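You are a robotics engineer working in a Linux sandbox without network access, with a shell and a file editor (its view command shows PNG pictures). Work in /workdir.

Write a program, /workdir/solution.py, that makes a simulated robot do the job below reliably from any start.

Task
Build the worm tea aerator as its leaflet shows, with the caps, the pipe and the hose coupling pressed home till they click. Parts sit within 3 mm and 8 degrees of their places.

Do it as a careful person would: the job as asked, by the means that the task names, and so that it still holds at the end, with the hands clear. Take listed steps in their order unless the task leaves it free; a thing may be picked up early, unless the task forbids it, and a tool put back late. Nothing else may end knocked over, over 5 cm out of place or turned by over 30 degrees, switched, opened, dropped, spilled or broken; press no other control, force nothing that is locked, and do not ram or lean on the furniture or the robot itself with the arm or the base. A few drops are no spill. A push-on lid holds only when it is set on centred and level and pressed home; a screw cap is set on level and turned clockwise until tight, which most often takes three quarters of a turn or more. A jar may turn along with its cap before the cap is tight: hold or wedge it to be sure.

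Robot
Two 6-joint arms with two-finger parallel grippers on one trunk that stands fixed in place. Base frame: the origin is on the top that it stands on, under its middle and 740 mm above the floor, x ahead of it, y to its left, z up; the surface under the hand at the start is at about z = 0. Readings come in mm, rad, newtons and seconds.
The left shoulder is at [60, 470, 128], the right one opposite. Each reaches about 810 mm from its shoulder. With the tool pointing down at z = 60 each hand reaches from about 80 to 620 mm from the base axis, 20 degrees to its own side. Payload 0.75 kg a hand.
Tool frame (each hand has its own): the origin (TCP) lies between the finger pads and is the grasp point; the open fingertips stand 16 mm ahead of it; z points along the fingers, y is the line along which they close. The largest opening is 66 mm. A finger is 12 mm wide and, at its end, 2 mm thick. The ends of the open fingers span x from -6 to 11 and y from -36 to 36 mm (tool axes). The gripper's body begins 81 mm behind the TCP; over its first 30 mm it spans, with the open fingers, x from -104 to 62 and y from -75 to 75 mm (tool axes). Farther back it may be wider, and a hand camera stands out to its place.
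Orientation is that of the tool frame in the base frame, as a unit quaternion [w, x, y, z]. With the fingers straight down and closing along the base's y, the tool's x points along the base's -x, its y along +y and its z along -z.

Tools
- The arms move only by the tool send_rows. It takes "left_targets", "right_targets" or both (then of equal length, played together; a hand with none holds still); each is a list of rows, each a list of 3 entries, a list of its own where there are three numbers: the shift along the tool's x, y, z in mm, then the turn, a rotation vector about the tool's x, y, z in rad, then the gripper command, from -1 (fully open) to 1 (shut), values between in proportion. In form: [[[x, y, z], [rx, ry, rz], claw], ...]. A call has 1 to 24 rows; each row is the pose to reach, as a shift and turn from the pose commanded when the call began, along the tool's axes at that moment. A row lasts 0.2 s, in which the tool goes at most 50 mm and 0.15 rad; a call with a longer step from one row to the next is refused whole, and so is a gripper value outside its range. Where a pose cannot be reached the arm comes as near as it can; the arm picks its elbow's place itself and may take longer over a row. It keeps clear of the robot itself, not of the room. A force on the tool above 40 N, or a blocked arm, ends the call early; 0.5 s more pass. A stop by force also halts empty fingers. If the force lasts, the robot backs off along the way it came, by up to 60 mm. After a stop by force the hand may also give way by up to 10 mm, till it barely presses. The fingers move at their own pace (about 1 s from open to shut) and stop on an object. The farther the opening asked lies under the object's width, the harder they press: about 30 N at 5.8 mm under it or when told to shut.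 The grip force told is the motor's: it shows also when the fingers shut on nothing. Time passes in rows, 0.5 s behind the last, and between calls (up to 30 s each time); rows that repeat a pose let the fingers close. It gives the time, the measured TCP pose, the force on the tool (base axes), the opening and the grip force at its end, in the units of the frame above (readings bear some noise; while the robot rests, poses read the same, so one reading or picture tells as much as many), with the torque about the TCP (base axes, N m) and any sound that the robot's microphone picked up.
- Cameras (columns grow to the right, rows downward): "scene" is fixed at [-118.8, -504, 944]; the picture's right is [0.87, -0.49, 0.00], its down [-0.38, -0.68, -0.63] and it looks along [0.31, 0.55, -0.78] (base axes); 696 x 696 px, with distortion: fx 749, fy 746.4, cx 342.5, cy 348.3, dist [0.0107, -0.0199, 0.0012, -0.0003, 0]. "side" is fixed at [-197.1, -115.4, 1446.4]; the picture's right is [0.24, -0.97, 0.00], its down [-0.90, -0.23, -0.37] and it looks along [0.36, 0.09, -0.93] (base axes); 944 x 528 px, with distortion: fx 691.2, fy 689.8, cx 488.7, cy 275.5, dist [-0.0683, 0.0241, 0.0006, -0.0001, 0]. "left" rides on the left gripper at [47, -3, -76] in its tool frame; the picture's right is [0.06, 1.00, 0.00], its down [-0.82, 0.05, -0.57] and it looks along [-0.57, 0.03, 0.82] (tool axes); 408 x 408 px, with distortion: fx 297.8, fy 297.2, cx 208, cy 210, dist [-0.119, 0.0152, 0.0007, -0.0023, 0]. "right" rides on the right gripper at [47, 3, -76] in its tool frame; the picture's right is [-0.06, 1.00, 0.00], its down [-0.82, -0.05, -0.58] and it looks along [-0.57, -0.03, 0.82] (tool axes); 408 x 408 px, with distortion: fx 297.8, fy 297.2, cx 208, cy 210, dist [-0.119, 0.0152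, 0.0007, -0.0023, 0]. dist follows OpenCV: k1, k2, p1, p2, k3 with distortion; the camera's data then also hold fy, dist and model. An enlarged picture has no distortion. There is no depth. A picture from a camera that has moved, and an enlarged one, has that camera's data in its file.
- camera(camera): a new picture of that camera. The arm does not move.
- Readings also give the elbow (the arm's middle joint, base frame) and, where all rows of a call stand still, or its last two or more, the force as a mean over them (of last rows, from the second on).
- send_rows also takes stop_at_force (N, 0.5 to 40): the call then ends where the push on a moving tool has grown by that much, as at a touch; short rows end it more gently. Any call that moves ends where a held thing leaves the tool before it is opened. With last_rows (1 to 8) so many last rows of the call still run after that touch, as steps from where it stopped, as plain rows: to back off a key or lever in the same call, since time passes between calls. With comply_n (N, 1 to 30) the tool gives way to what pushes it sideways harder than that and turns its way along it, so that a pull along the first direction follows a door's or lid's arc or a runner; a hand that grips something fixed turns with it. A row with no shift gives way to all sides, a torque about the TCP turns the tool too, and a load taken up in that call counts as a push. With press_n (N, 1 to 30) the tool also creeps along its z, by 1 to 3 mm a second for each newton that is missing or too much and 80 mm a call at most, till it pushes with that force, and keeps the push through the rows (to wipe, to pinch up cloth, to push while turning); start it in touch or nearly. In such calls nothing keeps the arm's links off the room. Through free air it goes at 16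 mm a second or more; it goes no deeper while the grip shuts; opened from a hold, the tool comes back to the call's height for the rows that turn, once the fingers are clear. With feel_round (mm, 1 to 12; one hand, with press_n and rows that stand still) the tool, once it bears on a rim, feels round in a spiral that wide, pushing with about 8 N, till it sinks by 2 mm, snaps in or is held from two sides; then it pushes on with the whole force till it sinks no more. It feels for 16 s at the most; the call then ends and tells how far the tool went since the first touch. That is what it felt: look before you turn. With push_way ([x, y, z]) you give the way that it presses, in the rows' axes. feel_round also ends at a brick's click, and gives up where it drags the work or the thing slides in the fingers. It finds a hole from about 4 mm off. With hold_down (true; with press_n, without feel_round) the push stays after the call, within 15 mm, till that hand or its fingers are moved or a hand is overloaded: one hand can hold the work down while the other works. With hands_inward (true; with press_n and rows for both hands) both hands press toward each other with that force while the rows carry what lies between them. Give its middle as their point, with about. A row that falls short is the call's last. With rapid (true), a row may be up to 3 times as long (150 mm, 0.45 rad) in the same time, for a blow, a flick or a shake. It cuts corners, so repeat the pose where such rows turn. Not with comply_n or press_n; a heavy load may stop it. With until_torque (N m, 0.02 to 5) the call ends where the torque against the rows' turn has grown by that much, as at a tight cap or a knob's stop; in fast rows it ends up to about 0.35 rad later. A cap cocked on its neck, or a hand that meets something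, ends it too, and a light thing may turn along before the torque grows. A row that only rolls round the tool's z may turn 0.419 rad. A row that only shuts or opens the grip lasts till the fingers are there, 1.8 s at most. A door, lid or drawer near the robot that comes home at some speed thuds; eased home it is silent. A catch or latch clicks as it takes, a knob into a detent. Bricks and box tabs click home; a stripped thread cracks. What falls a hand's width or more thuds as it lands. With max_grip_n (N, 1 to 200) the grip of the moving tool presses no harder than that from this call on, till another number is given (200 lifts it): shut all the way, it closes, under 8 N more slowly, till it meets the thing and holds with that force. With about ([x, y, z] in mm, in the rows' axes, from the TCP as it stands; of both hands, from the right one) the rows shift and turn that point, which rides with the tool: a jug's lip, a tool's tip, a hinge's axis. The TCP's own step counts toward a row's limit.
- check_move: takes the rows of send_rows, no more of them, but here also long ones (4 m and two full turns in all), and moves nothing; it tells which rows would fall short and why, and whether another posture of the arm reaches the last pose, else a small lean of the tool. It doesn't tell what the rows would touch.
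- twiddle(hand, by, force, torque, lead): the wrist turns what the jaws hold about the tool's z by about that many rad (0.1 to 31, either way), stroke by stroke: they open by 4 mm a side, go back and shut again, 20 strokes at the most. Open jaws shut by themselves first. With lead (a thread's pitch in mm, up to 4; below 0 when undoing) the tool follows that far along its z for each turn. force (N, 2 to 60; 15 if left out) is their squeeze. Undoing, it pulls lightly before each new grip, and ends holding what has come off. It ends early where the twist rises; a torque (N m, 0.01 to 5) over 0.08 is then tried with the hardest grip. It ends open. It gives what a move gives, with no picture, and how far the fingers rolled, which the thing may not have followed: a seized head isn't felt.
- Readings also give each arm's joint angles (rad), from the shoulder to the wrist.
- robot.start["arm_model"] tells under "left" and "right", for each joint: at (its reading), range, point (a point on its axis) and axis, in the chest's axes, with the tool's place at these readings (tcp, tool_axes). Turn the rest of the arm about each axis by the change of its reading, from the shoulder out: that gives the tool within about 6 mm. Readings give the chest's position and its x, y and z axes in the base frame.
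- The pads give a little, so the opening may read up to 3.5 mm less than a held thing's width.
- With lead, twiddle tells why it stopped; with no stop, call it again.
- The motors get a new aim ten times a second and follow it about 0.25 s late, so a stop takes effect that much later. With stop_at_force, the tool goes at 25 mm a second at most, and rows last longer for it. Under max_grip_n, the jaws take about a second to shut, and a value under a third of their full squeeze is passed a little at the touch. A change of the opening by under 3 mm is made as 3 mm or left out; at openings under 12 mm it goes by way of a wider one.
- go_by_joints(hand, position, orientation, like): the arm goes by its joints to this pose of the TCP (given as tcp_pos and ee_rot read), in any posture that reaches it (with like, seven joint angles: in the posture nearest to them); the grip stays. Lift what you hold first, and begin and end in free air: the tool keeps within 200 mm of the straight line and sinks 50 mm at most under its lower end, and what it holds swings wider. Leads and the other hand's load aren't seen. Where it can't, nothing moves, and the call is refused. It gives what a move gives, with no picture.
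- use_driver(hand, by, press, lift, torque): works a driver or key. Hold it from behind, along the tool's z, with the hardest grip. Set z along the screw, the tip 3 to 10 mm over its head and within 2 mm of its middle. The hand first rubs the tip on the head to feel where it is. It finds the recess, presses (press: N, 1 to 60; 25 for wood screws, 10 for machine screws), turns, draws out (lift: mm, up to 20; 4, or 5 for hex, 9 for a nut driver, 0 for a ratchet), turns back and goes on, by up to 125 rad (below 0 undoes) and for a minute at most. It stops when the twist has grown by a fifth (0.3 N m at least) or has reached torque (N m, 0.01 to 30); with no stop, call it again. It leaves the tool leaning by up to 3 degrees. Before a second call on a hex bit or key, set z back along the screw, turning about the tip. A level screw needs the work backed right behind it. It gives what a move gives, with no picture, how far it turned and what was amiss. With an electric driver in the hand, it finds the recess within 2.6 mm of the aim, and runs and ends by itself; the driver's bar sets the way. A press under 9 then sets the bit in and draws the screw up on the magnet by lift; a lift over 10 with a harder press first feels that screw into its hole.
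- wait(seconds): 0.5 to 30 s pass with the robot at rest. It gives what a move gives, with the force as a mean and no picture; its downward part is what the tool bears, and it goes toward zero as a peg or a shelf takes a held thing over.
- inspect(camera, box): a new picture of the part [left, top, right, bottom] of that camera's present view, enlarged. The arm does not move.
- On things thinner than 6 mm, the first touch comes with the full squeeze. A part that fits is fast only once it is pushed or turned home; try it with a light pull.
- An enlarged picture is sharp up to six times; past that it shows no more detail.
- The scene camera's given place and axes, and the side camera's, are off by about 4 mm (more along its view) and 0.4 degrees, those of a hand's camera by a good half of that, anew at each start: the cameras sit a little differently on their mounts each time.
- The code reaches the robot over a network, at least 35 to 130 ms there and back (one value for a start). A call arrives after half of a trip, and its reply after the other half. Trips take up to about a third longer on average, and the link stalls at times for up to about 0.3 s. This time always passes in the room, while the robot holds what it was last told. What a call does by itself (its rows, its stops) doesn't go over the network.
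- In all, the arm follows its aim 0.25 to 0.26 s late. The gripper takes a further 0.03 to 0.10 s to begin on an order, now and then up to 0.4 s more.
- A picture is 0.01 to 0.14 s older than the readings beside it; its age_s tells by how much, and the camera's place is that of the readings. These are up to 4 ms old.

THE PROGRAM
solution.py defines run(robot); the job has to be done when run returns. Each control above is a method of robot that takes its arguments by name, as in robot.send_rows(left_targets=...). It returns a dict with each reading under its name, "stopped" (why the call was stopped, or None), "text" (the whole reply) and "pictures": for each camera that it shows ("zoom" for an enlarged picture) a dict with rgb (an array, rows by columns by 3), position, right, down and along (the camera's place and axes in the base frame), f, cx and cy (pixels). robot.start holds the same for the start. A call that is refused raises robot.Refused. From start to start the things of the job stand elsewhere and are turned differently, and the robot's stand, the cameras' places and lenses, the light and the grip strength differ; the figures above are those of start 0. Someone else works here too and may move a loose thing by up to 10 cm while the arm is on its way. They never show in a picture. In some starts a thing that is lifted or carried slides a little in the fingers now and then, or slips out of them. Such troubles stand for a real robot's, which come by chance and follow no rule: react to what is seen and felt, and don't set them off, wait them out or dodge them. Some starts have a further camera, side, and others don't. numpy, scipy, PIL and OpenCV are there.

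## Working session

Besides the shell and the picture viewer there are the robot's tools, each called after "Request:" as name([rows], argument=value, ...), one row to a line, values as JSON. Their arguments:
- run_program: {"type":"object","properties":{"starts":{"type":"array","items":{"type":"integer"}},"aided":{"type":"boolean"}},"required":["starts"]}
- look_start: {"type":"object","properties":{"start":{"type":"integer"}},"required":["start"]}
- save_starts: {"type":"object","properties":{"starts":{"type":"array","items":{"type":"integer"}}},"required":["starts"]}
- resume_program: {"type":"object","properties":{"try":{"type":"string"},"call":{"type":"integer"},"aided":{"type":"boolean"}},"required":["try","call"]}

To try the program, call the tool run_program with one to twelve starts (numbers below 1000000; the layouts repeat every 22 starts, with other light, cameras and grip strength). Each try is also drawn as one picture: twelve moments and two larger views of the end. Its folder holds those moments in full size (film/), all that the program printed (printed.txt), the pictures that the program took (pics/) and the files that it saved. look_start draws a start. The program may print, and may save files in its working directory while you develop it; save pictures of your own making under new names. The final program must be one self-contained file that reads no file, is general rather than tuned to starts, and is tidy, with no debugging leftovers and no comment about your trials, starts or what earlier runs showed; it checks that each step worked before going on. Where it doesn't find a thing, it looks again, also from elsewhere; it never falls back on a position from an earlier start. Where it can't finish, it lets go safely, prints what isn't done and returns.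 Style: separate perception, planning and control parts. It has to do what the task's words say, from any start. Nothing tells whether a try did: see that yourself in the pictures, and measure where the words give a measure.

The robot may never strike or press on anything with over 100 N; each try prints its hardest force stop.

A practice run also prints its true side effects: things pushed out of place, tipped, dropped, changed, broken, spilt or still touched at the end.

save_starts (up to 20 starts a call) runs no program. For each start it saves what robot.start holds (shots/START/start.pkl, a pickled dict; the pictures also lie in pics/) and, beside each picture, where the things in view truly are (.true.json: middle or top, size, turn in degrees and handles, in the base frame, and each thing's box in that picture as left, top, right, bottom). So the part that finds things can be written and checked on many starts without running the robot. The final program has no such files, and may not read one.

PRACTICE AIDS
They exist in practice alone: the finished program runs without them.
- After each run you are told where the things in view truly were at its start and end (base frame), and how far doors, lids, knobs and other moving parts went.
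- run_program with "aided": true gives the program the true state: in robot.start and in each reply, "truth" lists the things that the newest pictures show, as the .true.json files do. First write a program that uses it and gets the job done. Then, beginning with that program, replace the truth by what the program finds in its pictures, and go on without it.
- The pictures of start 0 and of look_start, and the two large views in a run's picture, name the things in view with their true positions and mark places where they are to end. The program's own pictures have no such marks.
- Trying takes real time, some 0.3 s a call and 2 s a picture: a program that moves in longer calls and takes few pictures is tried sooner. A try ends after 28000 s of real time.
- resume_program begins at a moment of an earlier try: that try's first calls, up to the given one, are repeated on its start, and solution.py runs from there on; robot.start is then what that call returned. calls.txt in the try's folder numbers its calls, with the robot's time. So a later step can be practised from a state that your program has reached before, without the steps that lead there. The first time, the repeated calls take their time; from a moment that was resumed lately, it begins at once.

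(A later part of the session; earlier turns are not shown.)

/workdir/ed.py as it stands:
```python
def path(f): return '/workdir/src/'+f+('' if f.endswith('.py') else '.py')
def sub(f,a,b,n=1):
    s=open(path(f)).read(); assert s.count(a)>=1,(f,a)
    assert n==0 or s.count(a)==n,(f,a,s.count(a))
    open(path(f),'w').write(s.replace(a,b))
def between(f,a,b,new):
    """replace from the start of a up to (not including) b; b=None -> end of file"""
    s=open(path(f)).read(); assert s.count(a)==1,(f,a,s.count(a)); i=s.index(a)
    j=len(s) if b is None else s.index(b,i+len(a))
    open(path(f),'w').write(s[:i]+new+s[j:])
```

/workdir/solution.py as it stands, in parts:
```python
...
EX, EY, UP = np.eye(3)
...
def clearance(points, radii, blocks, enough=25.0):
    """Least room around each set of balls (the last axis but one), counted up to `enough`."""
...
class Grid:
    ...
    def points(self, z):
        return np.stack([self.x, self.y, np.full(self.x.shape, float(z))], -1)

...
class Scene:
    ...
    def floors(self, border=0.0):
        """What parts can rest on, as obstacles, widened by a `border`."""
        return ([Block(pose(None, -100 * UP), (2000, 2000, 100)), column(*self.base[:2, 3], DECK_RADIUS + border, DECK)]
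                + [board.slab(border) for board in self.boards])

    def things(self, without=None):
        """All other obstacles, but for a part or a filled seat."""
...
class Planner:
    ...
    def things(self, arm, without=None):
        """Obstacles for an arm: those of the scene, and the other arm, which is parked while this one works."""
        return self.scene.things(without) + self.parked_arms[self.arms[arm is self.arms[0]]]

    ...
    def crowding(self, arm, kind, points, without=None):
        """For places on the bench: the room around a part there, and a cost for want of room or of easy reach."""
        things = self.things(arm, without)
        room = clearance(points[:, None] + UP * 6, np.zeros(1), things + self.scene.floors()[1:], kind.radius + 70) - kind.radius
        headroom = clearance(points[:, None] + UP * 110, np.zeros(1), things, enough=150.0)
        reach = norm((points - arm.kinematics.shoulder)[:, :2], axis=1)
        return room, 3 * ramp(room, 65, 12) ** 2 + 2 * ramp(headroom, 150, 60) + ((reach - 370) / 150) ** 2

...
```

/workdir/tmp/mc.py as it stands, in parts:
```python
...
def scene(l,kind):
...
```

```bash
cd /workdir; cat tmp/dev.json
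```

```text
{}
```

Request:
run_program(starts=[116,117,118,119,120,121,122,123,124,125,132,152])

```text
start 116: the program ran to its end; ended at 965 s after 546 calls; force stops 0; side effects: none; picture: runs/041_start116/film.png
truly, at the start (base frame, mm): rubber gasket middle [453.0, 246.0, 6.0], turned 87.0 degrees; air stone middle [357.0, 191.0, 32.0], turned -162.0 degrees; rubber gasket middle [431.0, 308.0, 10.0], turned -83.0 degrees; air stone middle [342.0, 400.0, 23.0], turned -80.0 degrees; rubber gasket middle [305.0, 97.0, 6.0], turned 118.0 degrees; air stone middle [450.0, 101.0, 23.0], turned 168.0 degrees; rubber gasket middle [374.0, 104.0, 10.0], turned 94.0 degrees; air stone middle [309.0, 242.0, 32.0], turned 8.0 degrees; spacer collar middle [284.0, -273.0, 20.0], turned -53.0 degrees; mesh basket middle [389.0, -221.0, 49.0], turned 51.0 degrees; basket lid middle [201.0, -327.0, 17.0], turned -11.0 degrees; stone cap middle [199.0, 232.0, 9.0], turned 119.0 degrees; stone cap middle [202.0, 346.0, 9.0], turned -34.0 degrees; stone cap middle [253.0, 401.0, 9.0], turned -119.0 degrees; stone cap middle [196.0, 132.0, 9.0], turned 129.0 degrees; air pipe middle [384.0, -402.0, 92.0], turned -80.0 degrees
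truly, at the end (base frame, mm): rubber gasket middle [275.0, 11.0, 33.0], turned 52.0 degrees; air stone middle [376.0, 10.0, 62.0], turned -131.0 degrees; rubber gasket middle [275.0, -90.0, 33.0], turned -119.0 degrees; air stone middle [275.0, 11.0, 62.0], turned -131.0 degrees; rubber gasket middle [375.0, 10.0, 33.0], turned 77.0 degrees; air stone middle [375.0, -89.0, 62.0], turned 180.0 degrees; rubber gasket middle [375.0, -90.0, 33.0], turned 106.0 degrees; air stone middle [275.0, -91.0, 62.0], turned 11.0 degrees; spacer collar middle [325.0, -40.0, 56.0], turned 12.0 degrees; mesh basket middle [324.0, -39.0, 107.0], turned 27.0 degrees; basket lid middle [325.0, -40.0, 157.0], turned -127.0 degrees; stone cap middle [275.0, -90.0, 93.0], turned 64.0 degrees; stone cap middle [375.0, 10.0, 93.0], turned 87.0 degrees; stone cap middle [275.0, 10.0, 93.0], turned -107.0 degrees; stone cap middle [375.0, -90.0, 93.0], turned 91.0 degrees; air pipe middle [325.0, -40.0, 110.0], turned -34.0 degrees
The aerator is built.

start 117: the program ran to its end; ended at 950 s after 525 calls; force stops 0; side effects: none; picture: runs/041_start117/film.png
truly, at the start (base frame, mm): rubber gasket middle [347.0, 402.0, 6.0], turned -28.0 degrees; air stone middle [459.0, 234.0, 14.0], turned 93.0 degrees; rubber gasket middle [295.0, 201.0, 15.0], turned 25.0 degrees; air stone middle [406.0, 388.0, 23.0], turned 104.0 degrees; rubber gasket middle [459.0, 96.0, 6.0], turned -45.0 degrees; air stone middle [350.0, 211.0, 32.0], turned -55.0 degrees; rubber gasket middle [363.0, 108.0, 11.0], turned -150.0 degrees; air stone middle [454.0, 317.0, 23.0], turned 54.0 degrees; spacer collar middle [228.0, -388.0, 20.0], turned -84.0 degrees; mesh basket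 middle [394.0, -239.0, 49.0], turned 126.0 degrees; basket lid middle [194.0, -277.0, 15.0], turned -28.0 degrees; stone cap middle [197.0, 214.0, 9.0], turned 122.0 degrees; stone cap middle [231.0, 381.0, 9.0], turned -119.0 degrees; stone cap middle [223.0, 286.0, 18.0], turned -50.0 degrees; stone cap middle [200.0, 124.0, 9.0], turned 36.0 degrees; air pipe middle [375.0, -395.0, 92.0], turned -90.0 degrees
truly, at the end (base frame, mm): rubber gasket middle [375.0, 10.0, 33.0], turned -70.0 degrees; air stone middle [275.0, 11.0, 62.0], turned -103.0 degrees; rubber gasket middle [275.0, 10.0, 33.0], turned -20.0 degrees; air stone middle [375.0, 11.0, 62.0], turned 62.0 degrees; rubber gasket middle [275.0, -90.0, 33.0], turned -72.0 degrees; air stone middle [375.0, -89.0, 62.0], turned 15.0 degrees; rubber gasket middle [376.0, -90.0, 33.0], turned -136.0 degrees; air stone middle [276.0, -90.0, 62.0], turned 36.0 degrees; mesh basket middle [325.0, -39.0, 107.0], turned -166.0 degrees; basket lid middle [326.0, -40.0, 157.0], turned -87.0 degrees; stone cap middle [275.0, 10.0, 93.0], turned 75.0 degrees; stone cap middle [375.0, 10.0, 93.0], turned -117.0 degrees; stone cap middle [275.0, -90.0, 93.0], turned -136.0 degrees; stone cap middle [375.0, -90.0, 93.0], turned 39.0 degrees; air pipe middle [325.0, -40.0, 110.0], turned -44.0 degrees; hose coupling middle [325.0, -39.0, 200.0], turned -142.0 degrees
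The aerator is built.

start 118: the program ran to its end; ended at 1040 s after 659 calls; force stops 0; side effects: none; picture: runs/041_start118/film.png
truly, at the start (base frame, mm): rubber gasket middle [355.0, 327.0, 15.0], turned 106.0 degrees; air stone middle [445.0, 278.0, 14.0], turned -94.0 degrees; rubber gasket middle [385.0, 394.0, 6.0], turned -15.0 degrees; air stone middle [455.0, 150.0, 14.0], turned -93.0 degrees; rubber gasket middle [421.0, 249.0, 13.0], turned 114.0 degrees; air stone middle [307.0, 303.0, 32.0], turned -93.0 degrees; rubber gasket middle [290.0, 196.0, 15.0], turned 98.0 degrees; air stone middle [446.0, 95.0, 23.0], turned 117.0 degrees; spacer collar middle [381.0, -452.0, 11.0], turned -4.0 degrees; mesh basket middle [351.0, -183.0, 49.0], turned 86.0 degrees; basket lid middle [240.0, -193.0, 19.0], turned 62.0 degrees; stone cap middle [224.0, 317.0, 18.0], turned 45.0 degrees; stone cap middle [263.0, 128.0, 18.0], turned 131.0 degrees; stone cap middle [176.0, 211.0, 9.0], turned -173.0 degrees; stone cap middle [198.0, 90.0, 9.0], turned 154.0 degrees; air pipe middle [385.0, -363.0, 92.0], turned -87.0 degrees
truly, at the end (base frame, mm): rubber gasket middle [275.0, -89.0, 33.0], turned 16.0 degrees; air stone middle [275.0, 10.0, 62.0], turned 110.0 degrees; rubber gasket middle [376.0, 10.0, 33.0], turned -58.0 degrees; air stone middle [375.0, 10.0, 62.0], turned 109.0 degrees; rubber gasket middle [275.0, 11.0, 33.0], turned 8.0 degrees; air stone middle [275.0, -89.0, 62.0], turned -98.0 degrees; rubber gasket middle [375.0, -90.0, 33.0], turned 43.0 degrees; air stone middle [376.0, -90.0, 62.0], turned 132.0 degrees; spacer collar middle [325.0, -39.0, 56.0], turned 128.0 degrees; mesh basket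 middle [325.0, -40.0, 107.0], turned 55.0 degrees; basket lid middle [325.0, -39.0, 157.0], turned 108.0 degrees; stone cap middle [375.0, 10.0, 93.0], turned 2.0 degrees; stone cap middle [275.0, -90.0, 93.0], turned 106.0 degrees; stone cap middle [275.0, 10.0, 94.0], turned 3.0 degrees; stone cap middle [375.0, -90.0, 93.0], turned 128.0 degrees; air pipe middle [325.0, -40.0, 110.0], turned -46.0 degrees
The aerator is built.

start 119: the program ran to its end; ended at 955 s after 529 calls; force stops 0; side effects: none; picture: runs/041_start119/film.png
truly, at the start (base frame, mm): rubber gasket middle [505.0, 165.0, 6.0], turned -154.0 degrees; air stone middle [390.0, 228.0, 32.0], turned -107.0 degrees; rubber gasket middle [431.0, 110.0, 11.0], turned 48.0 degrees; air stone middle [375.0, 299.0, 32.0], turned -54.0 degrees; rubber gasket middle [336.0, 183.0, 15.0], turned -2.0 degrees; air stone middle [447.0, 186.0, 32.0], turned 27.0 degrees; rubber gasket middle [372.0, 99.0, 6.0], turned 47.0 degrees; air stone middle [507.0, 329.0, 23.0], turned -60.0 degrees; spacer collar middle [247.0, -204.0, 11.0], turned 149.0 degrees; mesh basket middle [482.0, -308.0, 46.0], turned -58.0 degrees; basket lid middle [279.0, -316.0, 19.0], turned -11.0 degrees; stone cap middle [254.0, 378.0, 9.0], turned 87.0 degrees; stone cap middle [288.0, 91.0, 9.0], turned 177.0 degrees; stone cap middle [281.0, 332.0, 18.0], turned 82.0 degrees; stone cap middle [254.0, 254.0, 13.0], turned -110.0 degrees; air pipe middle [425.0, -395.0, 92.0], turned -90.0 degrees
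truly, at the end (base frame, mm): rubber gasket middle [425.0, 9.0, 33.0], turned 173.0 degrees; air stone middle [325.0, 10.0, 62.0], turned -134.0 degrees; rubber gasket middle [425.0, -91.0, 33.0], turned 78.0 degrees; air stone middle [425.0, 10.0, 62.0], turned -47.0 degrees; rubber gasket middle [325.0, 11.0, 33.0], turned -46.0 degrees; air stone middle [324.0, -89.0, 62.0], turned 70.0 degrees; rubber gasket middle [324.0, -90.0, 33.0], turned 76.0 degrees; air stone middle [424.0, -90.0, 62.0], turned 169.0 degrees; spacer collar middle [375.0, -40.0, 56.0], turned -140.0 degrees; mesh basket middle [374.0, -40.0, 107.0], turned -20.0 degrees; basket lid middle [374.0, -40.0, 157.0], turned 52.0 degrees; stone cap middle [325.0, 10.0, 93.0], turned 67.0 degrees; stone cap middle [425.0, -90.0, 93.0], turned -175.0 degrees; stone cap middle [425.0, 10.0, 93.0], turned 18.0 degrees; stone cap middle [325.0, -90.0, 93.0], turned 4.0 degrees; air pipe middle [375.0, -40.0, 110.0], turned -47.0 degrees
The aerator is built.

start 120: the program ran to its end; ended at 977 s after 513 calls; force stops 0; side effects: none; picture: runs/041_start120/film.png
truly, at the start (base frame, mm): rubber gasket middle [340.0, 221.0, 15.0], turned -119.0 degrees; air stone middle [286.0, 443.0, 23.0], turned -175.0 degrees; rubber gasket middle [246.0, 208.0, 15.0], turned 158.0 degrees; air stone middle [409.0, 286.0, 14.0], turned -88.0 degrees; rubber gasket middle [343.0, 453.0, 6.0], turned 79.0 degrees; air stone middle [413.0, 360.0, 23.0], turned -165.0 degrees; rubber gasket middle [409.0, 418.0, 6.0], turned 5.0 degrees; air stone middle [370.0, 154.0, 23.0], turned -133.0 degrees; spacer collar middle [224.0, -147.0, 15.0], turned -10.0 degrees; mesh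 basket middle [301.0, -152.0, 45.0], turned -39.0 degrees; basket lid middle [261.0, -351.0, 19.0], turned 154.0 degrees; stone cap middle [179.0, 444.0, 9.0], turned -119.0 degrees; stone cap middle [152.0, 298.0, 9.0], turned 102.0 degrees; stone cap middle [193.0, 243.0, 18.0], turned 27.0 degrees; stone cap middle [174.0, 172.0, 18.0], turned 167.0 degrees; air pipe middle [328.0, -370.0, 92.0], turned -91.0 degrees
truly, at the end (base frame, mm): rubber gasket middle [325.0, -40.0, 33.0], turned -94.0 degrees; air stone middle [325.0, 60.0, 62.0], turned 136.0 degrees; rubber gasket middle [226.0, -40.0, 33.0], turned 141.0 degrees; air stone middle [225.0, 60.0, 62.0], turned 76.0 degrees; rubber gasket middle [325.0, 60.0, 33.0], turned 25.0 degrees; air stone middle [226.0, -40.0, 62.0], turned 140.0 degrees; rubber gasket middle [225.0, 60.0, 33.0], turned -24.0 degrees; air stone middle [325.0, -39.0, 62.0], turned -136.0 degrees; spacer collar middle [276.0, 10.0, 56.0], turned 161.0 degrees; mesh basket middle [275.0, 11.0, 107.0], turned -40.0 degrees; basket lid middle [275.0, 10.0, 157.0], turned -126.0 degrees; stone cap middle [225.0, 60.0, 93.0], turned 171.0 degrees; stone cap middle [325.0, 60.0, 93.0], turned 48.0 degrees; stone cap middle [225.0, -40.0, 93.0], turned 30.0 degrees; stone cap middle [325.0, -40.0, 93.0], turned 145.0 degrees; air pipe middle [275.0, 10.0, 110.0], turned -46.0 degrees
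The aerator is built.

start 121: the program ran to its end; ended at 925 s after 486 calls; force stops 0; side effects: none; picture: runs/041_start121/film.png
truly, at the start (base frame, mm): rubber gasket middle [416.0, 292.0, 15.0], turned 139.0 degrees; air stone middle [488.0, 261.0, 23.0], turned -176.0 degrees; rubber gasket middle [426.0, 365.0, 13.0], turned 143.0 degrees; air stone middle [505.0, 188.0, 15.0], turned 87.0 degrees; rubber gasket middle [347.0, 283.0, 15.0], turned 94.0 degrees; air stone middle [509.0, 339.0, 23.0], turned -95.0 degrees; rubber gasket middle [364.0, 114.0, 13.0], turned -136.0 degrees; air stone middle [362.0, 395.0, 23.0], turned -3.0 degrees; spacer collar middle [264.0, -226.0, 16.0], turned 35.0 degrees; mesh basket middle [488.0, -184.0, 45.0], turned -140.0 degrees; basket lid middle [256.0, -348.0, 16.0], turned 167.0 degrees; stone cap middle [247.0, 165.0, 9.0], turned 125.0 degrees; stone cap middle [256.0, 102.0, 9.0], turned -12.0 degrees; stone cap middle [279.0, 380.0, 9.0], turned 20.0 degrees; stone cap middle [309.0, 192.0, 18.0], turned -175.0 degrees; air pipe middle [426.0, -394.0, 92.0], turned -94.0 degrees
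truly, at the end (base frame, mm): rubber gasket middle [425.0, 10.0, 33.0], turned 144.0 degrees; air stone middle [425.0, -90.0, 62.0], turned 49.0 degrees; rubber gasket middle [325.0, -91.0, 33.0], turned -29.0 degrees; air stone middle [325.0, 9.0, 62.0], turned -72.0 degrees; rubber gasket middle [325.0, 9.0, 33.0], turned 70.0 degrees; air stone middle [325.0, -89.0, 62.0], turned -98.0 degrees; rubber gasket middle [425.0, -90.0, 33.0], turned -162.0 degrees; air stone middle [425.0, 10.0, 62.0], turned -85.0 degrees; spacer collar middle [375.0, -39.0, 56.0], turned -87.0 degrees; mesh basket middle [375.0, -41.0, 107.0], turned -123.0 degrees; basket lid middle [375.0, -41.0, 157.0], turned 76.0 degrees; stone cap middle [325.0, -90.0, 93.0], turned 75.0 degrees; stone cap middle [425.0, -90.0, 93.0], turned -37.0 degrees; stone cap middle [325.0, 10.0, 93.0], turned 28.0 degrees; stone cap middle [425.0, 10.0, 93.0], turned -133.0 degrees; air pipe middle [375.0, -40.0, 110.0], turned -51.0 degrees
The aerator is built.

start 122: the program ran to its end; ended at 994 s after 513 calls; force stops 0; side effects: none; picture: runs/041_start122/film.png
truly, at the start (base frame, mm): rubber gasket middle [451.0, 310.0, 15.0], turned -124.0 degrees; air stone middle [394.0, 380.0, 23.0], turned -180.0 degrees; rubber gasket middle [475.0, 392.0, 6.0], turned -48.0 degrees; air stone middle [333.0, 393.0, 23.0], turned -171.0 degrees; rubber gasket middle [499.0, 238.0, 6.0], turned -165.0 degrees; air stone middle [349.0, 230.0, 32.0], turned 12.0 degrees; rubber gasket middle [371.0, 112.0, 12.0], turned -104.0 degrees; air stone middle [505.0, 177.0, 23.0], turned 66.0 degrees; spacer collar middle [249.0, -390.0, 11.0], turned -6.0 degrees; mesh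 basket middle [421.0, -213.0, 49.0], turned 139.0 degrees; basket lid middle [245.0, -204.0, 15.0], turned 155.0 degrees; stone cap middle [273.0, 270.0, 18.0], turned -180.0 degrees; stone cap middle [246.0, 324.0, 9.0], turned 94.0 degrees; stone cap middle [427.0, 91.0, 9.0], turned -76.0 degrees; stone cap middle [318.0, 301.0, 18.0], turned 130.0 degrees; air pipe middle [425.0, -395.0, 92.0], turned -90.0 degrees
truly, at the end (base frame, mm): rubber gasket middle [425.0, 11.0, 33.0], turned -125.0 degrees; air stone middle [425.0, 10.0, 62.0], turned 114.0 degrees; rubber gasket middle [325.0, 10.0, 33.0], turned -98.0 degrees; air stone middle [324.0, 10.0, 62.0], turned 145.0 degrees; rubber gasket middle [325.0, -90.0, 33.0], turned -157.0 degrees; air stone middle [324.0, -90.0, 62.0], turned 34.0 degrees; rubber gasket middle [425.0, -91.0, 33.0], turned -149.0 degrees; air stone middle [425.0, -90.0, 62.0], turned -2.0 degrees; spacer collar middle [375.0, -41.0, 56.0], turned -110.0 degrees; mesh basket middle [375.0, -39.0, 107.0], turned 112.0 degrees; basket lid middle [375.0, -39.0, 157.0], turned 178.0 degrees; stone cap middle [425.0, 10.0, 93.0], turned 128.0 degrees; stone cap middle [325.0, 10.0, 93.0], turned 41.0 degrees; stone cap middle [425.0, -90.0, 93.0], turned -28.0 degrees; stone cap middle [325.0, -90.0, 93.0], turned 145.0 degrees; air pipe middle [375.0, -40.0, 110.0], turned -47.0 degrees
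The aerator is built.

start 123: the program ran to its end; ended at 901 s after 545 calls; force stops 0; side effects: none; picture: runs/041_start123/film.png
truly, at the start (base frame, mm): rubber gasket middle [428.0, 362.0, 15.0], turned 159.0 degrees; air stone middle [470.0, 438.0, 23.0], turned 52.0 degrees; rubber gasket middle [365.0, 196.0, 15.0], turned 163.0 degrees; air stone middle [424.0, 291.0, 32.0], turned 127.0 degrees; rubber gasket middle [508.0, 278.0, 6.0], turned 96.0 degrees; air stone middle [506.0, 342.0, 23.0], turned -37.0 degrees; rubber gasket middle [500.0, 169.0, 6.0], turned -137.0 degrees; air stone middle [352.0, 449.0, 23.0], turned 169.0 degrees; spacer collar middle [267.0, -171.0, 16.0], turned -142.0 degrees; mesh basket middle [484.0, -263.0, 45.0], turned -24.0 degrees; basket lid middle [360.0, -315.0, 19.0], turned -10.0 degrees; stone cap middle [248.0, 411.0, 9.0], turned 178.0 degrees; stone cap middle [291.0, 238.0, 18.0], turned -56.0 degrees; stone cap middle [318.0, 378.0, 18.0], turned -2.0 degrees; stone cap middle [250.0, 300.0, 9.0], turned 153.0 degrees; air pipe middle [410.0, -382.0, 92.0], turned -94.0 degrees
truly, at the end (base frame, mm): rubber gasket middle [325.0, 61.0, 33.0], turned 167.0 degrees; air stone middle [425.0, 61.0, 62.0], turned -3.0 degrees; rubber gasket middle [425.0, -40.0, 33.0], turned 106.0 degrees; air stone middle [325.0, -39.0, 62.0], turned 121.0 degrees; rubber gasket middle [425.0, 61.0, 33.0], turned 100.0 degrees; air stone middle [425.0, -39.0, 62.0], turned -31.0 degrees; rubber gasket middle [325.0, -39.0, 33.0], turned -153.0 degrees; air stone middle [325.0, 61.0, 62.0], turned 113.0 degrees; spacer collar middle [375.0, 10.0, 56.0], turned 179.0 degrees; mesh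 basket middle [375.0, 10.0, 107.0], turned 24.0 degrees; basket lid middle [375.0, 10.0, 157.0], turned -24.0 degrees; stone cap middle [325.0, 60.0, 93.0], turned 169.0 degrees; stone cap middle [425.0, -40.0, 93.0], turned -20.0 degrees; stone cap middle [425.0, 60.0, 93.0], turned -31.0 degrees; stone cap middle [325.0, -40.0, 93.0], turned 88.0 degrees; air pipe middle [375.0, 10.0, 110.0], turned -50.0 degrees
The aerator is built.

start 124: the program ran to its end; ended at 890 s after 531 calls; force stops 0; side effects: none; picture: runs/041_start124/film.png
truly, at the start (base frame, mm): rubber gasket middle [454.0, 357.0, 15.0], turned -116.0 degrees; air stone middle [444.0, 449.0, 32.0], turned 147.0 degrees; rubber gasket middle [403.0, 196.0, 6.0], turned -125.0 degrees; air stone middle [495.0, 423.0, 23.0], turned 69.0 degrees; rubber gasket middle [498.0, 239.0, 6.0], turned -165.0 degrees; air stone middle [376.0, 409.0, 32.0], turned -139.0 degrees; rubber gasket middle [371.0, 279.0, 15.0], turned 77.0 degrees; air stone middle [430.0, 247.0, 32.0], turned -90.0 degrees; spacer collar middle [347.0, -118.0, 20.0], turned -94.0 degrees; mesh basket middle [424.0, -228.0, 49.0], turned -87.0 degrees; basket lid middle [247.0, -280.0, 15.0], turned -43.0 degrees; stone cap middle [295.0, 326.0, 18.0], turned 115.0 degrees; stone cap middle [259.0, 479.0, 9.0], turned 174.0 degrees; stone cap middle [248.0, 393.0, 12.0], turned 76.0 degrees; stone cap middle [302.0, 231.0, 18.0], turned 56.0 degrees; air pipe middle [427.0, -278.0, 92.0], turned -90.0 degrees
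truly, at the end (base frame, mm): rubber gasket middle [324.0, 11.0, 33.0], turned -162.0 degrees; air stone middle [325.0, 110.0, 62.0], turned 82.0 degrees; rubber gasket middle [325.0, 110.0, 33.0], turned -80.0 degrees; air stone middle [325.0, 10.0, 62.0], turned 15.0 degrees; rubber gasket middle [425.0, 11.0, 33.0], turned 156.0 degrees; air stone middle [425.0, 111.0, 62.0], turned -175.0 degrees; rubber gasket middle [425.0, 111.0, 33.0], turned 79.0 degrees; air stone middle [425.0, 11.0, 62.0], turned -111.0 degrees; spacer collar middle [375.0, 59.0, 56.0], turned -112.0 degrees; mesh basket middle [374.0, 60.0, 107.0], turned 28.0 degrees; basket lid middle [375.0, 61.0, 157.0], turned -168.0 degrees; stone cap middle [325.0, 10.0, 93.0], turned 101.0 degrees; stone cap middle [425.0, 110.0, 93.0], turned 156.0 degrees; stone cap middle [325.0, 110.0, 93.0], turned -93.0 degrees; stone cap middle [425.0, 10.0, 93.0], turned 94.0 degrees; air pipe middle [375.0, 60.0, 110.0], turned -59.0 degrees
The aerator is built.

start 125: the program ran to its end; ended at 1022 s after 607 calls; force stops 0; side effects: none; picture: runs/041_start125/film.png
truly, at the start (base frame, mm): rubber gasket middle [374.0, 62.0, 12.0], turned -171.0 degrees; air stone middle [311.0, 343.0, 14.0], turned 179.0 degrees; rubber gasket middle [450.0, 347.0, 6.0], turned 25.0 degrees; air stone middle [458.0, 272.0, 23.0], turned -132.0 degrees; rubber gasket middle [434.0, 202.0, 6.0], turned -67.0 degrees; air stone middle [450.0, 131.0, 14.0], turned -88.0 degrees; rubber gasket middle [288.0, 153.0, 15.0], turned 47.0 degrees; air stone middle [372.0, 354.0, 23.0], turned -30.0 degrees; spacer collar middle [273.0, -314.0, 20.0], turned -99.0 degrees; mesh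 basket middle [376.0, -342.0, 49.0], turned 43.0 degrees; basket lid middle [215.0, -411.0, 19.0], turned 74.0 degrees; stone cap middle [276.0, 74.0, 18.0], turned -60.0 degrees; stone cap middle [229.0, 42.0, 9.0], turned 118.0 degrees; stone cap middle [228.0, 195.0, 18.0], turned 44.0 degrees; stone cap middle [173.0, 123.0, 9.0], turned 69.0 degrees; air pipe middle [369.0, -441.0, 92.0], turned -79.0 degrees
truly, at the end (base frame, mm): rubber gasket middle [275.0, -140.0, 33.0], turned -165.0 degrees; air stone middle [375.0, -141.0, 62.0], turned -137.0 degrees; rubber gasket middle [274.0, -41.0, 33.0], turned -54.0 degrees; air stone middle [275.0, -140.0, 62.0], turned 94.0 degrees; rubber gasket middle [374.0, -40.0, 33.0], turned -120.0 degrees; air stone middle [274.0, -41.0, 62.0], turned -66.0 degrees; rubber gasket middle [375.0, -140.0, 33.0], turned 39.0 degrees; air stone middle [374.0, -41.0, 62.0], turned -23.0 degrees; spacer collar middle [324.0, -91.0, 56.0], turned -124.0 degrees; mesh basket middle [325.0, -90.0, 107.0], turned 122.0 degrees; basket lid middle [325.0, -90.0, 157.0], turned -25.0 degrees; stone cap middle [375.0, -140.0, 93.0], turned -97.0 degrees; stone cap middle [275.0, -141.0, 93.0], turned 103.0 degrees; stone cap middle [374.0, -40.0, 93.0], turned 89.0 degrees; stone cap middle [274.0, -41.0, 93.0], turned -33.0 degrees; air pipe middle [325.0, -90.0, 110.0], turned -28.0 degrees
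The aerator is built.

start 132: the program ran to its end; ended at 957 s after 597 calls; force stops 0; side effects: none; picture: runs/041_start132/film.png
truly, at the start (base frame, mm): rubber gasket middle [288.0, 501.0, 6.0], turned -148.0 degrees; air stone middle [408.0, 496.0, 23.0], turned 101.0 degrees; rubber gasket middle [448.0, 339.0, 6.0], turned 68.0 degrees; air stone middle [357.0, 367.0, 32.0], turned -16.0 degrees; rubber gasket middle [444.0, 432.0, 6.0], turned 148.0 degrees; air stone middle [355.0, 490.0, 23.0], turned -20.0 degrees; rubber gasket middle [352.0, 243.0, 15.0], turned -11.0 degrees; air stone middle [285.0, 373.0, 32.0], turned -68.0 degrees; spacer collar middle [434.0, -76.0, 11.0], turned 46.0 degrees; mesh basket middle [328.0, -175.0, 49.0], turned -157.0 degrees; basket lid middle [205.0, -207.0, 18.0], turned -79.0 degrees; stone cap middle [201.0, 436.0, 9.0], turned -139.0 degrees; stone cap middle [196.0, 386.0, 9.0], turned -156.0 degrees; stone cap middle [202.0, 271.0, 9.0], turned 20.0 degrees; stone cap middle [226.0, 317.0, 18.0], turned 77.0 degrees; air pipe middle [368.0, -271.0, 92.0], turned -90.0 degrees
truly, at the end (base frame, mm): rubber gasket middle [276.0, 110.0, 33.0], turned 137.0 degrees; air stone middle [275.0, 10.0, 62.0], turned 32.0 degrees; rubber gasket middle [275.0, 10.0, 33.0], turned 21.0 degrees; air stone middle [375.0, 10.0, 62.0], turned -51.0 degrees; rubber gasket middle [375.0, 110.0, 33.0], turned 88.0 degrees; air stone middle [375.0, 110.0, 62.0], turned -73.0 degrees; rubber gasket middle [375.0, 10.0, 33.0], turned -29.0 degrees; air stone middle [275.0, 110.0, 62.0], turned -105.0 degrees; spacer collar middle [325.0, 60.0, 56.0], turned 90.0 degrees; mesh basket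 middle [325.0, 60.0, 107.0], turned -96.0 degrees; basket lid middle [325.0, 60.0, 157.0], turned 166.0 degrees; stone cap middle [275.0, 110.0, 93.0], turned 160.0 degrees; stone cap middle [375.0, 110.0, 93.0], turned 172.0 degrees; stone cap middle [275.0, 10.0, 93.0], turned -50.0 degrees; stone cap middle [375.0, 10.0, 93.0], turned 64.0 degrees; air pipe middle [325.0, 60.0, 110.0], turned -59.0 degrees
The aerator is built.

start 152: the program ran to its end; ended at 958 s after 551 calls; force stops 0; side effects: none; picture: runs/041_start152/film.png
truly, at the start (base frame, mm): rubber gasket middle [462.0, 105.0, 6.0], turned 98.0 degrees; air stone middle [460.0, 396.0, 23.0], turned 169.0 degrees; rubber gasket middle [448.0, 240.0, 6.0], turned -151.0 degrees; air stone middle [365.0, 254.0, 32.0], turned 1.0 degrees; rubber gasket middle [342.0, 206.0, 15.0], turned 0.0 degrees; air stone middle [302.0, 405.0, 23.0], turned -47.0 degrees; rubber gasket middle [357.0, 366.0, 13.0], turned 67.0 degrees; air stone middle [394.0, 96.0, 23.0], turned 16.0 degrees; spacer collar middle [267.0, -217.0, 16.0], turned -156.0 degrees; mesh basket middle [348.0, -240.0, 49.0], turned 2.0 degrees; basket lid middle [311.0, -341.0, 19.0], turned -112.0 degrees; stone cap middle [199.0, 205.0, 9.0], turned 153.0 degrees; stone cap middle [203.0, 390.0, 9.0], turned -73.0 degrees; stone cap middle [199.0, 295.0, 12.0], turned -76.0 degrees; stone cap middle [277.0, 257.0, 18.0], turned 140.0 degrees; air pipe middle [371.0, -419.0, 92.0], turned -88.0 degrees
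truly, at the end (base frame, mm): rubber gasket middle [275.0, -89.0, 33.0], turned 41.0 degrees; air stone middle [275.0, -89.0, 62.0], turned 80.0 degrees; rubber gasket middle [375.0, -91.0, 33.0], turned -136.0 degrees; air stone middle [275.0, 9.0, 62.0], turned -75.0 degrees; rubber gasket middle [375.0, 9.0, 33.0], turned -72.0 degrees; air stone middle [375.0, 9.0, 62.0], turned -88.0 degrees; rubber gasket middle [275.0, 10.0, 33.0], turned -100.0 degrees; air stone middle [375.0, -91.0, 62.0], turned 6.0 degrees; spacer collar middle [325.0, -41.0, 56.0], turned -169.0 degrees; mesh basket middle [325.0, -41.0, 107.0], turned -23.0 degrees; basket lid middle [325.0, -41.0, 157.0], turned -80.0 degrees; stone cap middle [275.0, -90.0, 93.0], turned 101.0 degrees; stone cap middle [375.0, 10.0, 93.0], turned 36.0 degrees; stone cap middle [275.0, 10.0, 93.0], turned 105.0 degrees; stone cap middle [375.0, -90.0, 93.0], turned 93.0 degrees; air pipe middle [325.0, -40.0, 110.0], turned -40.0 degrees
The aerator is built.
```

```bash
cd /workdir; for s in 116 117 118 119 120 121 122 123 124 125 132 152; do echo "== $s snaps $(grep -c 'heard: snap' runs/041_start$s/trace.txt) pops $(grep -c 'pop' runs/041_start$s/trace.txt) $(grep END runs/041_start$s/trace.txt)"; grep -E "TROUBLE|FAULT|rake|CRASH|NO PLAN|thud|thumb" runs/041_start$s/trace.txt | cut -c1-160; done; grep -E "done (collar|basket)" -B3 runs/041_start117/trace.txt | cut -c1-150; ls runs/041_start117/film
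```

```text
== 116 snaps 6 pops 0  965.0 c490 v124 END cpu 60 real 1322
== 117 snaps 6 pops 0  949.9 c502 v124 END cpu 48 real 1293
== 118 snaps 6 pops 0 1039.5 c529 v131 END cpu 67 real 1457
 734.5 c377 v98    thumbing right lean 0.00 depth 0.00 cost 0.00
 742.9 c383 v99    thumb [-0.23 -0.49  0.73] force [-1.1 -3.7 -0.3]
== 119 snaps 6 pops 0  954.5 c497 v127 END cpu 59 real 1370
== 120 snaps 6 pops 0  976.7 c485 v124 END cpu 54 real 1349
== 121 snaps 6 pops 0  925.1 c485 v121 END cpu 45 real 1238
== 122 snaps 6 pops 0  993.5 c509 v127 END cpu 47 real 1321
 845.5 c439 v112 TROUBLE Trouble the lid has moved
 858.4 c444 v113 TROUBLE Missing the lid is not where it was
== 123 snaps 6 pops 0  900.6 c472 v126 END cpu 54 real 1338
 126.9 c65 v27 TROUBLE Trouble the gasket has moved
== 124 snaps 6 pops 0  890.3 c479 v123 END cpu 53 real 1271
== 125 snaps 7 pops 1 1022.4 c507 v124 END cpu 51 real 1378
== 132 snaps 6 pops 0  957.0 c489 v128 END cpu 64 real 1421
== 152 snaps 6 pops 0  957.6 c490 v123 END cpu 58 real 1340
 787.0 c419 v106    down 13.52 [-0.33 -0.03 12.04] force [-0.3 -0.8 -0.4]
 794.6 c423 v107    base 0.65 510 [-0.02 -1.13  0.94 -0.11  0.04  0.17]
 794.6 c423 v107    check 0.84 0.82 59 [ 0.04  0.37  0.66  0.2  -0.4  -0.  ]
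 794.6 c423 v107 done collar False 0.66
--
 835.5 c443 v112    down 0.00 [1.5  1.64 8.63] force [-3.3 -5.   7.6]
 843.3 c447 v113    base 0.56 530 [ 0.96  0.01  0.86 -0.02  0.05  0.21]
 843.3 c447 v113    check 0.76 0.70 204 [ 0.38  0.38 -0.06 -0.23  0.09  0.  ]
 843.3 c447 v113 done basket False -0.06
00_0s.png
01_38s.png
02_64s.png
03_127s.png
04_177s.png
05_221s.png
06_307s.png
07_381s.png
08_528s.png
09_729s.png
10_813s.png
11_950s.png
```

```bash
cd /workdir; grep -B12 -A14 'pop' runs/041_start125/trace.txt | grep -v check_move | cut -c1-170; echo; awk '$1>715 && $1<755' runs/041_start118/trace.txt | grep -v check_move | cut -c1-170; python3 lg.py 041_start117 r107 r113 r124
```

```text
 695.9 c355 v92    seating lean 45.06 drop 0.00 q [-1.19  0.32  1.78  0.03  0.25 -0.02] cost 1.80
 705.6 c358 v93    held 0.91 90 [-0.13 -0.01 -0.99 -0.13 -0.45  0.13]
 705.6 c358 v93    base 0.71 542 [ 0.41  0.53 -0.28  0.47 -0.08  0.2 ]
 705.6 c358 v93    over seat [ 1.09  1.09 22.21]
 707.9 c360 v94    held 0.86 89 [-0.07 -0.07  0.15  0.24  0.02 -0.23]
 707.9 c360 v94    base 0.71 461 [ 0.21 -0.12 -0.57  0.47 -0.14  0.01]
 707.9 c360 v94    over seat [0.27 0.72 8.16]
 710.0 c361 v94    settled [0.05 0.07 3.43]
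 712.5 c362 v94    sunk [ 0.57  0.08 -7.5 ] force [ 1.6 -1.4  0.5] sight [ 0.36 -0.86 -0.36]
 715.4 c364 v94    press 8 [0.1  0.05 1.51] [-0.06  0.03 -0.13] force [ 1.3 -3.3  7.8]
 716.6 c365 v94    [left send_rows] heard: snap
 716.6 c365 v94    press 14 [0.   0.27 0.66] [0.04 0.26 0.3 ] force [ 0.4  1.1 11.6]
 718.9 c366 v94    [left send_rows] heard: pop
 718.9 c367 v95    held 0.92 88 [ 0.55  0.02 -0.81  0.22 -0.1  -0.21]
 718.9 c367 v95    no click [-0.44  1.04  0.93]
 718.9 c367 v95    down 0.00 [-0.44  1.04  0.93] force [ 1.  -1.7  2.4]
 720.1 c368 v95    [left send_rows] heard: snap
 726.4 c371 v96    base 0.61 390 [-0.29 -0.32 -0.07  0.17 -0.16 -0.22]
 726.4 c371 v96    check 0.82 0.88 69 [ 0.25  0.05  0.69 -0.11 -0.29  0.  ]
 726.4 c371 v96 done cap True 0.69
 726.4 c371 v96 take pipe [ 359.79 -446.66   91.5 ] [0. 0. 1.] right lean 0.00 cost 0.08 
 733.6 c374 v97    follow 0.86 0.87 0.81 91 [-1.91 -0.37  0.8 ]
 736.9 c376 v98    follow 0.88 0.94 0.77 137 [ 1.67 -0.32 -0.55]
 736.9 c376 v98    near look [ 1.67 -0.32  0.25] 0.00 lean 0.00
 741.7 c378 v98    grasp miss [ 1.14 -0.16  0.83]
 741.7 c378 v98    grasp miss [ 1.14 -0.16  0.83]
 742.9 c379 v98    gap 14.60 squeeze 25.50

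 715.3 c364 v96    pushed [-0.42 -1.07 -7.38] force [-1.   0.  10.8]
 719.1 c366 v96    press 8 [-0.27  0.14  2.91] [ 0.17 -0.76  0.71] force [0.6 0.6 7.6]
 720.2 c367 v96    press 14 [-0.18  0.03  2.43] [-0.24 -1.21  0.97] force [-2.3 -1.2 13.8]
 721.4 c368 v96    press 20 [-0.44  0.05  2.24] [-0.51 -1.58  1.24] force [-2.7 -1.  17.6]
 722.6 c369 v96    press 25 [-0.78  0.06  2.32] [-0.7  -1.67  1.46] force [-0.4 -0.6 25.2]
 723.7 c370 v96    press 30 [-0.74  0.05  2.18] [-0.88 -2.    1.41] force [-3.2 -0.9 31.4]
 724.9 c371 v96    press 34 [-0.85  0.18  2.19] [-0.81 -2.13  1.54] force [-3.  -2.7 34.4]
 727.1 c373 v97    held 0.94 85 [ 0.15 -0.05 -0.16  0.07  0.84 -0.07]
 727.1 c373 v97    no click [ 0.32 -0.11  2.88]
 727.1 c373 v97    down 0.00 [ 0.32 -0.11  2.88] force [-1.  -2.2  5.2]
 734.5 c377 v98    base 0.63 390 [-0.18 -1.33  0.66 -0.05  0.18 -0.73]
 734.5 c377 v98    check 0.84 0.90 68 [ 0.17  0.    1.23 -0.01 -0.15 -0.  ]
 734.5 c377 v98 done cap False 1.23
 734.5 c377 v98    thumbing right lean 0.00 depth 0.00 cost 0.00
 737.8 c380 v99    base 0.74 341 [-0.08 -0.06  0.59  0.04  0.28  0.13]
 742.9 c383 v99    [right send_rows] heard: snap
 742.9 c383 v99    thumb [-0.23 -0.49  0.73] force [-1.1 -3.7 -0.3]
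 750.4 c388 v100    base 0.64 384 [ 0.1   0.11  0.65 -0.03  0.2  -0.19]
 750.4 c388 v100    check 0.85 0.90 68 [ 0.1   0.04  1.18 -0.03 -0.17 -0.  ]
 750.4 c388 v100 done cap True 1.18
 750.4 c388 v100 take pipe [ 384.77 -362.15   91.5 ] [0. 0. 1.] right lean 10.00 cost 0.08 
 754.4 c390 v101    follow 0.86 0.87 0.82 92 [-1.57 -1.19  0.64]
```

View /workdir/tmp/m.png

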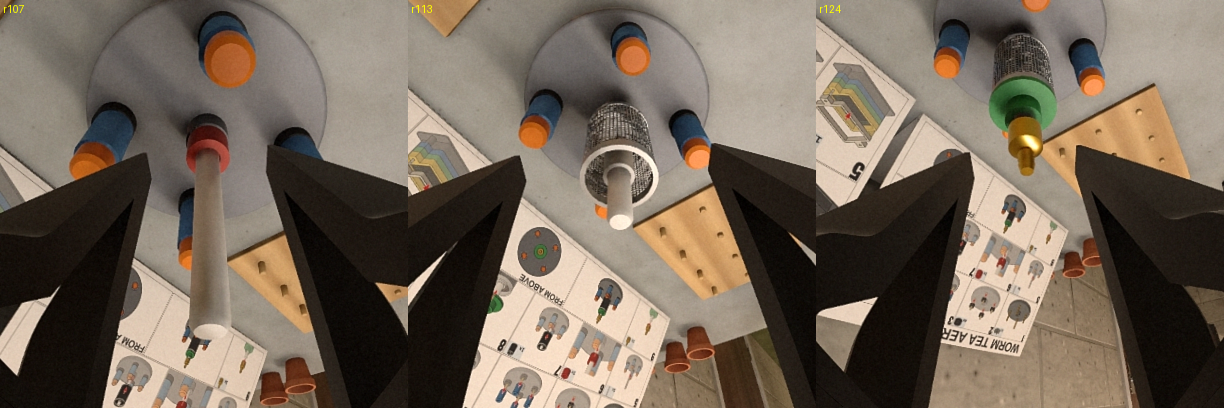

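```bash
cd /workdir; cp solution.py tmp/solution_dev_041.py; cat build.py; python3 build.py final; cat tmp/lint.py; python3 tmp/lint.py; sed -n 1,45p solution.py; grep -n -i -E "DEV|note\(|trace|open\(|pickle|json|start [0-9]|layout|trial" solution.py; awk 'length>130' solution.py | wc -l; awk 'length>125' solution.py | wc -l; wc -l solution.py
```

```text
"""build.py [final]: concatenates src/?_*.py into solution.py"""
import sys,glob,re
final='final' in sys.argv
out=[]
for f in [glob.glob('/workdir/src/%s_*.py'%c)[0] for c in 'aobcdegijkhlfmn']:
    L=[l for l in open(f).read().split('\n') if not (l.endswith('# DEV') and (final or l.startswith('from ')))]
    out.append('\n'.join(L).strip('\n'))
s='\n\n\n'.join(out)+'\n'
if not final: s="import os\nfor _v in ('OMP_NUM_THREADS','OPENBLAS_NUM_THREADS'): os.environ[_v]='1'\n"+open('/workdir/src/devtrace.py').read()+'\n'+s
open('/workdir/solution.py','w').write(s); compile(s,'solution.py','exec'); print(len(s.split('\n')),'lines')
2964 lines
import ast,re,collections
s=open('/workdir/solution.py').read(); t=ast.parse(s)
loads=collections.Counter(); attrs=collections.Counter()
for n in ast.walk(t):
    if isinstance(n,ast.Name) and isinstance(n.ctx,ast.Load): loads[n.id]+=1
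    if isinstance(n,ast.Attribute) and isinstance(n.ctx,ast.Load): attrs[n.attr]+=1
top=collections.Counter()
for n in t.body:
    names=[]
    if isinstance(n,(ast.FunctionDef,ast.ClassDef)): names=[n.name]
    elif isinstance(n,ast.Assign): names=[x.id for tg in n.targets for x in ast.walk(tg) if isinstance(x,ast.Name)]
    elif isinstance(n,ast.Import): names=[a.asname or a.name for a in n.names]
    elif isinstance(n,ast.ImportFrom): names=[a.asname or a.name for a in n.names]
    for x in names:
        top[x]+=1
        if not loads[x]: print('unused top',x,n.lineno)
        if top[x]>1: print('dup top',x,n.lineno)
for c in [n for n in t.body if isinstance(n,ast.ClassDef)]:
    for f in c.body:
        if isinstance(f,ast.FunctionDef) and not f.name.startswith('__') and not attrs[f.name]: print('unused method',c.name,f.name)
for n in ast.walk(t):
    if isinstance(n,ast.Attribute) and isinstance(n.ctx,ast.Store) and not attrs[n.attr]: print('unused attr',n.attr,n.lineno)
import builtins
def scope(f,outer):
    st=set();ld=set()
    for n in ast.walk(f):
        if isinstance(n,ast.Name): (ld if isinstance(n.ctx,ast.Load) else st).add(n.id)
        if isinstance(n,ast.arg): st.add(n.arg)
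        if isinstance(n,(ast.FunctionDef,)) and n is not f: st.add(n.name)
        if isinstance(n,ast.ExceptHandler) and n.name: st.add(n.name)
    for x in st-ld-{'_','self'}: print('unused local',f.name,x,f.lineno)
    for x in ld-st-set(top)-set(dir(builtins)): print('UNDEFINED',f.name,x,f.lineno)
for n in t.body:
    if isinstance(n,ast.FunctionDef): scope(n,None)
    if isinstance(n,ast.ClassDef):
        for f in n.body:
            if isinstance(f,ast.FunctionDef): scope(f,None)
L=s.split('\n')
print('long', [(i+1,len(l)) for i,l in enumerate(L) if len(l)>128])
print('>120:',sum(len(l)>120 for l in L))
print([ (i+1,l) for i,l in enumerate(L) if re.search(r'DEV|note\(|mark\(|trace|print\(|open\(|LOG|MINE',l)])
dup top GASKET 671
unused top run 2953
unused method View rubber
unused method View mesh
unused local edges spacing 747
unused local edges eye 747
long [(1990, 129)]
>120: 43
[(1316, 'def footprint(view, shape, frame):'), (1446, '            hidden |= footprint(view, shape, frame)'), (1460, '                        hidden |= footprint(view, kind.shape, part.last_seen)'), (1465, '                    hidden |= footprint(view, kind.shape, part.frame)'), (2411, '        view.covered = np.maximum(view.covered, footprint(view, self.kind.shape, view.tool @ self.frame))'), (2960, "        print(f'Stopped: {trouble}.')"), (2963, "    print(f'Not in place or not clicked home: {left}.' if left else 'The aerator is built.')")]
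"""Builds the worm tea aerator: gaskets, stones and caps on the four posts, then pipe, collar, basket, lid and coupling.

Perception   fits the parts' outlines to the hand cameras' pictures, and calibrates the arms by the same fits.
Planning     chooses arm, grasp and way for each part, clear of all that perception knows of.
Control      moves the soft arms, threads each part on by sight and presses it until it clicks.
The job      surveys the bench, fills the seats in the leaflet's order, checks each one and recovers from troubles.
"""
import contextlib
import copy
import itertools
import math
import re

import cv2
import numpy as np
from scipy.spatial.transform import Rotation

# ======================================================================================
# Geometry: millimetres and radians; a pose is a 4 x 4 matrix
# ======================================================================================

EX, EY, UP = np.eye(3)
IDENTITY = np.eye(4)
DEG = math.pi / 180
norm = np.linalg.norm


def unit(v):
    v = np.asarray(v, float)
    return v / np.maximum(norm(v, axis=-1, keepdims=True), 1e-12)


def turn(vector):
    """Rotation matrix of a rotation vector."""
    return cv2.Rodrigues(np.asarray(vector, float))[0]


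def turn_x(angle):
    c, s = math.cos(angle), math.sin(angle)
    return np.array([[1, 0, 0], [0, c, -s], [0, s, c]])


def turn_y(angle):
    c, s = math.cos(angle), math.sin(angle)
    return np.array([[c, 0, s], [0, 1, 0], [-s, 0, c]])
274:        self.develop()
276:    def develop(self):
294:        small.develop()
303:            smooth.develop()
836:    """6 x 6 weight of a nudge from standard deviations in mm and rad along the given axes."""
0
16
2963 solution.py
```

```bash
cd /workdir; sed -n 660,675p solution.py; sed -n 1990p solution.py; grep -n "rubber\|'mesh'" solution.py | head
```

```text
    def corners(self, frame, spare=0.0):
        """Points around both ends of the part."""
        return carry(frame, [(self.radius + spare) * level(k * math.pi / 3) + UP * end * (self.half + spare)
                             for k in range(6) for end in (-1, 1)])

    def depth(self, axis):
        """How far the part reaches below its middle when its z points along the axis."""
        return np.max(self.profile[:, 0] * math.hypot(axis[0], axis[1]) - self.profile[:, 1] * axis[2])


GASKET = Kind('gasket', 'black', ring(5.6, 16, 12), (16, 0, 6, 12), either_way=True, squeeze=3.8)
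GASKET.held_shape = Squashed(GASKET.shape, (1.02, 0.96, 1))
STONE = Kind('stone', 'blue', ring(5.55, 14.5, 45), (14.5, 0, 27, 45), either_way=True)
CAP = Kind('cap', 'orange', [(0, 10), (5.35, 10), (5.35, 0), (12, 0), (12, 14), (9, 17), (0, 17)],
           (12, 0, 7.5, 14), squeeze=10)
PIPE = Kind('pipe', 'white', [(0, 0), (6.5, 0), (8, 2.5), (8, 162.5), (6.5, 165), (0, 165)],
        room = clearance(points[:, None] + UP * 6, np.zeros(1), things + self.scene.floors()[1:], kind.radius + 70) - kind.radius
337:        if name in ('mesh', 'rubber') and name not in self.paints:
345:    def rubber(self):
1117:        return view.paint('rubber')
1118:    return view.paint('mesh' if kind is BASKET else kind.paint)
```

```bash
cd /workdir; cat > tmp/e51.py <<'E'
from ed import *
sub('l_grasp','''        things = self.things(arm, without)
        room = clearance(points[:, None] + UP * 6, np.zeros(1), things + self.scene.floors()[1:], kind.radius + 70) - kind.radius
''','''        things, steps = self.things(arm, without), self.scene.floors()[1:]
        room = clearance(points[:, None] + UP * 6, np.zeros(1), things + steps, kind.radius + 70) - kind.radius
''')
E
PYTHONPATH=.:$PYTHONPATH python3 tmp/e51.py; python3 build.py final; python3 tmp/lint.py | head -8; cp solution.py tmp/solution_final_042.py
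```

```text
2964 lines
dup top GASKET 671
unused top run 2953
unused method View rubber
unused method View mesh
unused local edges spacing 747
unused local edges eye 747
long []
>120: 42
```

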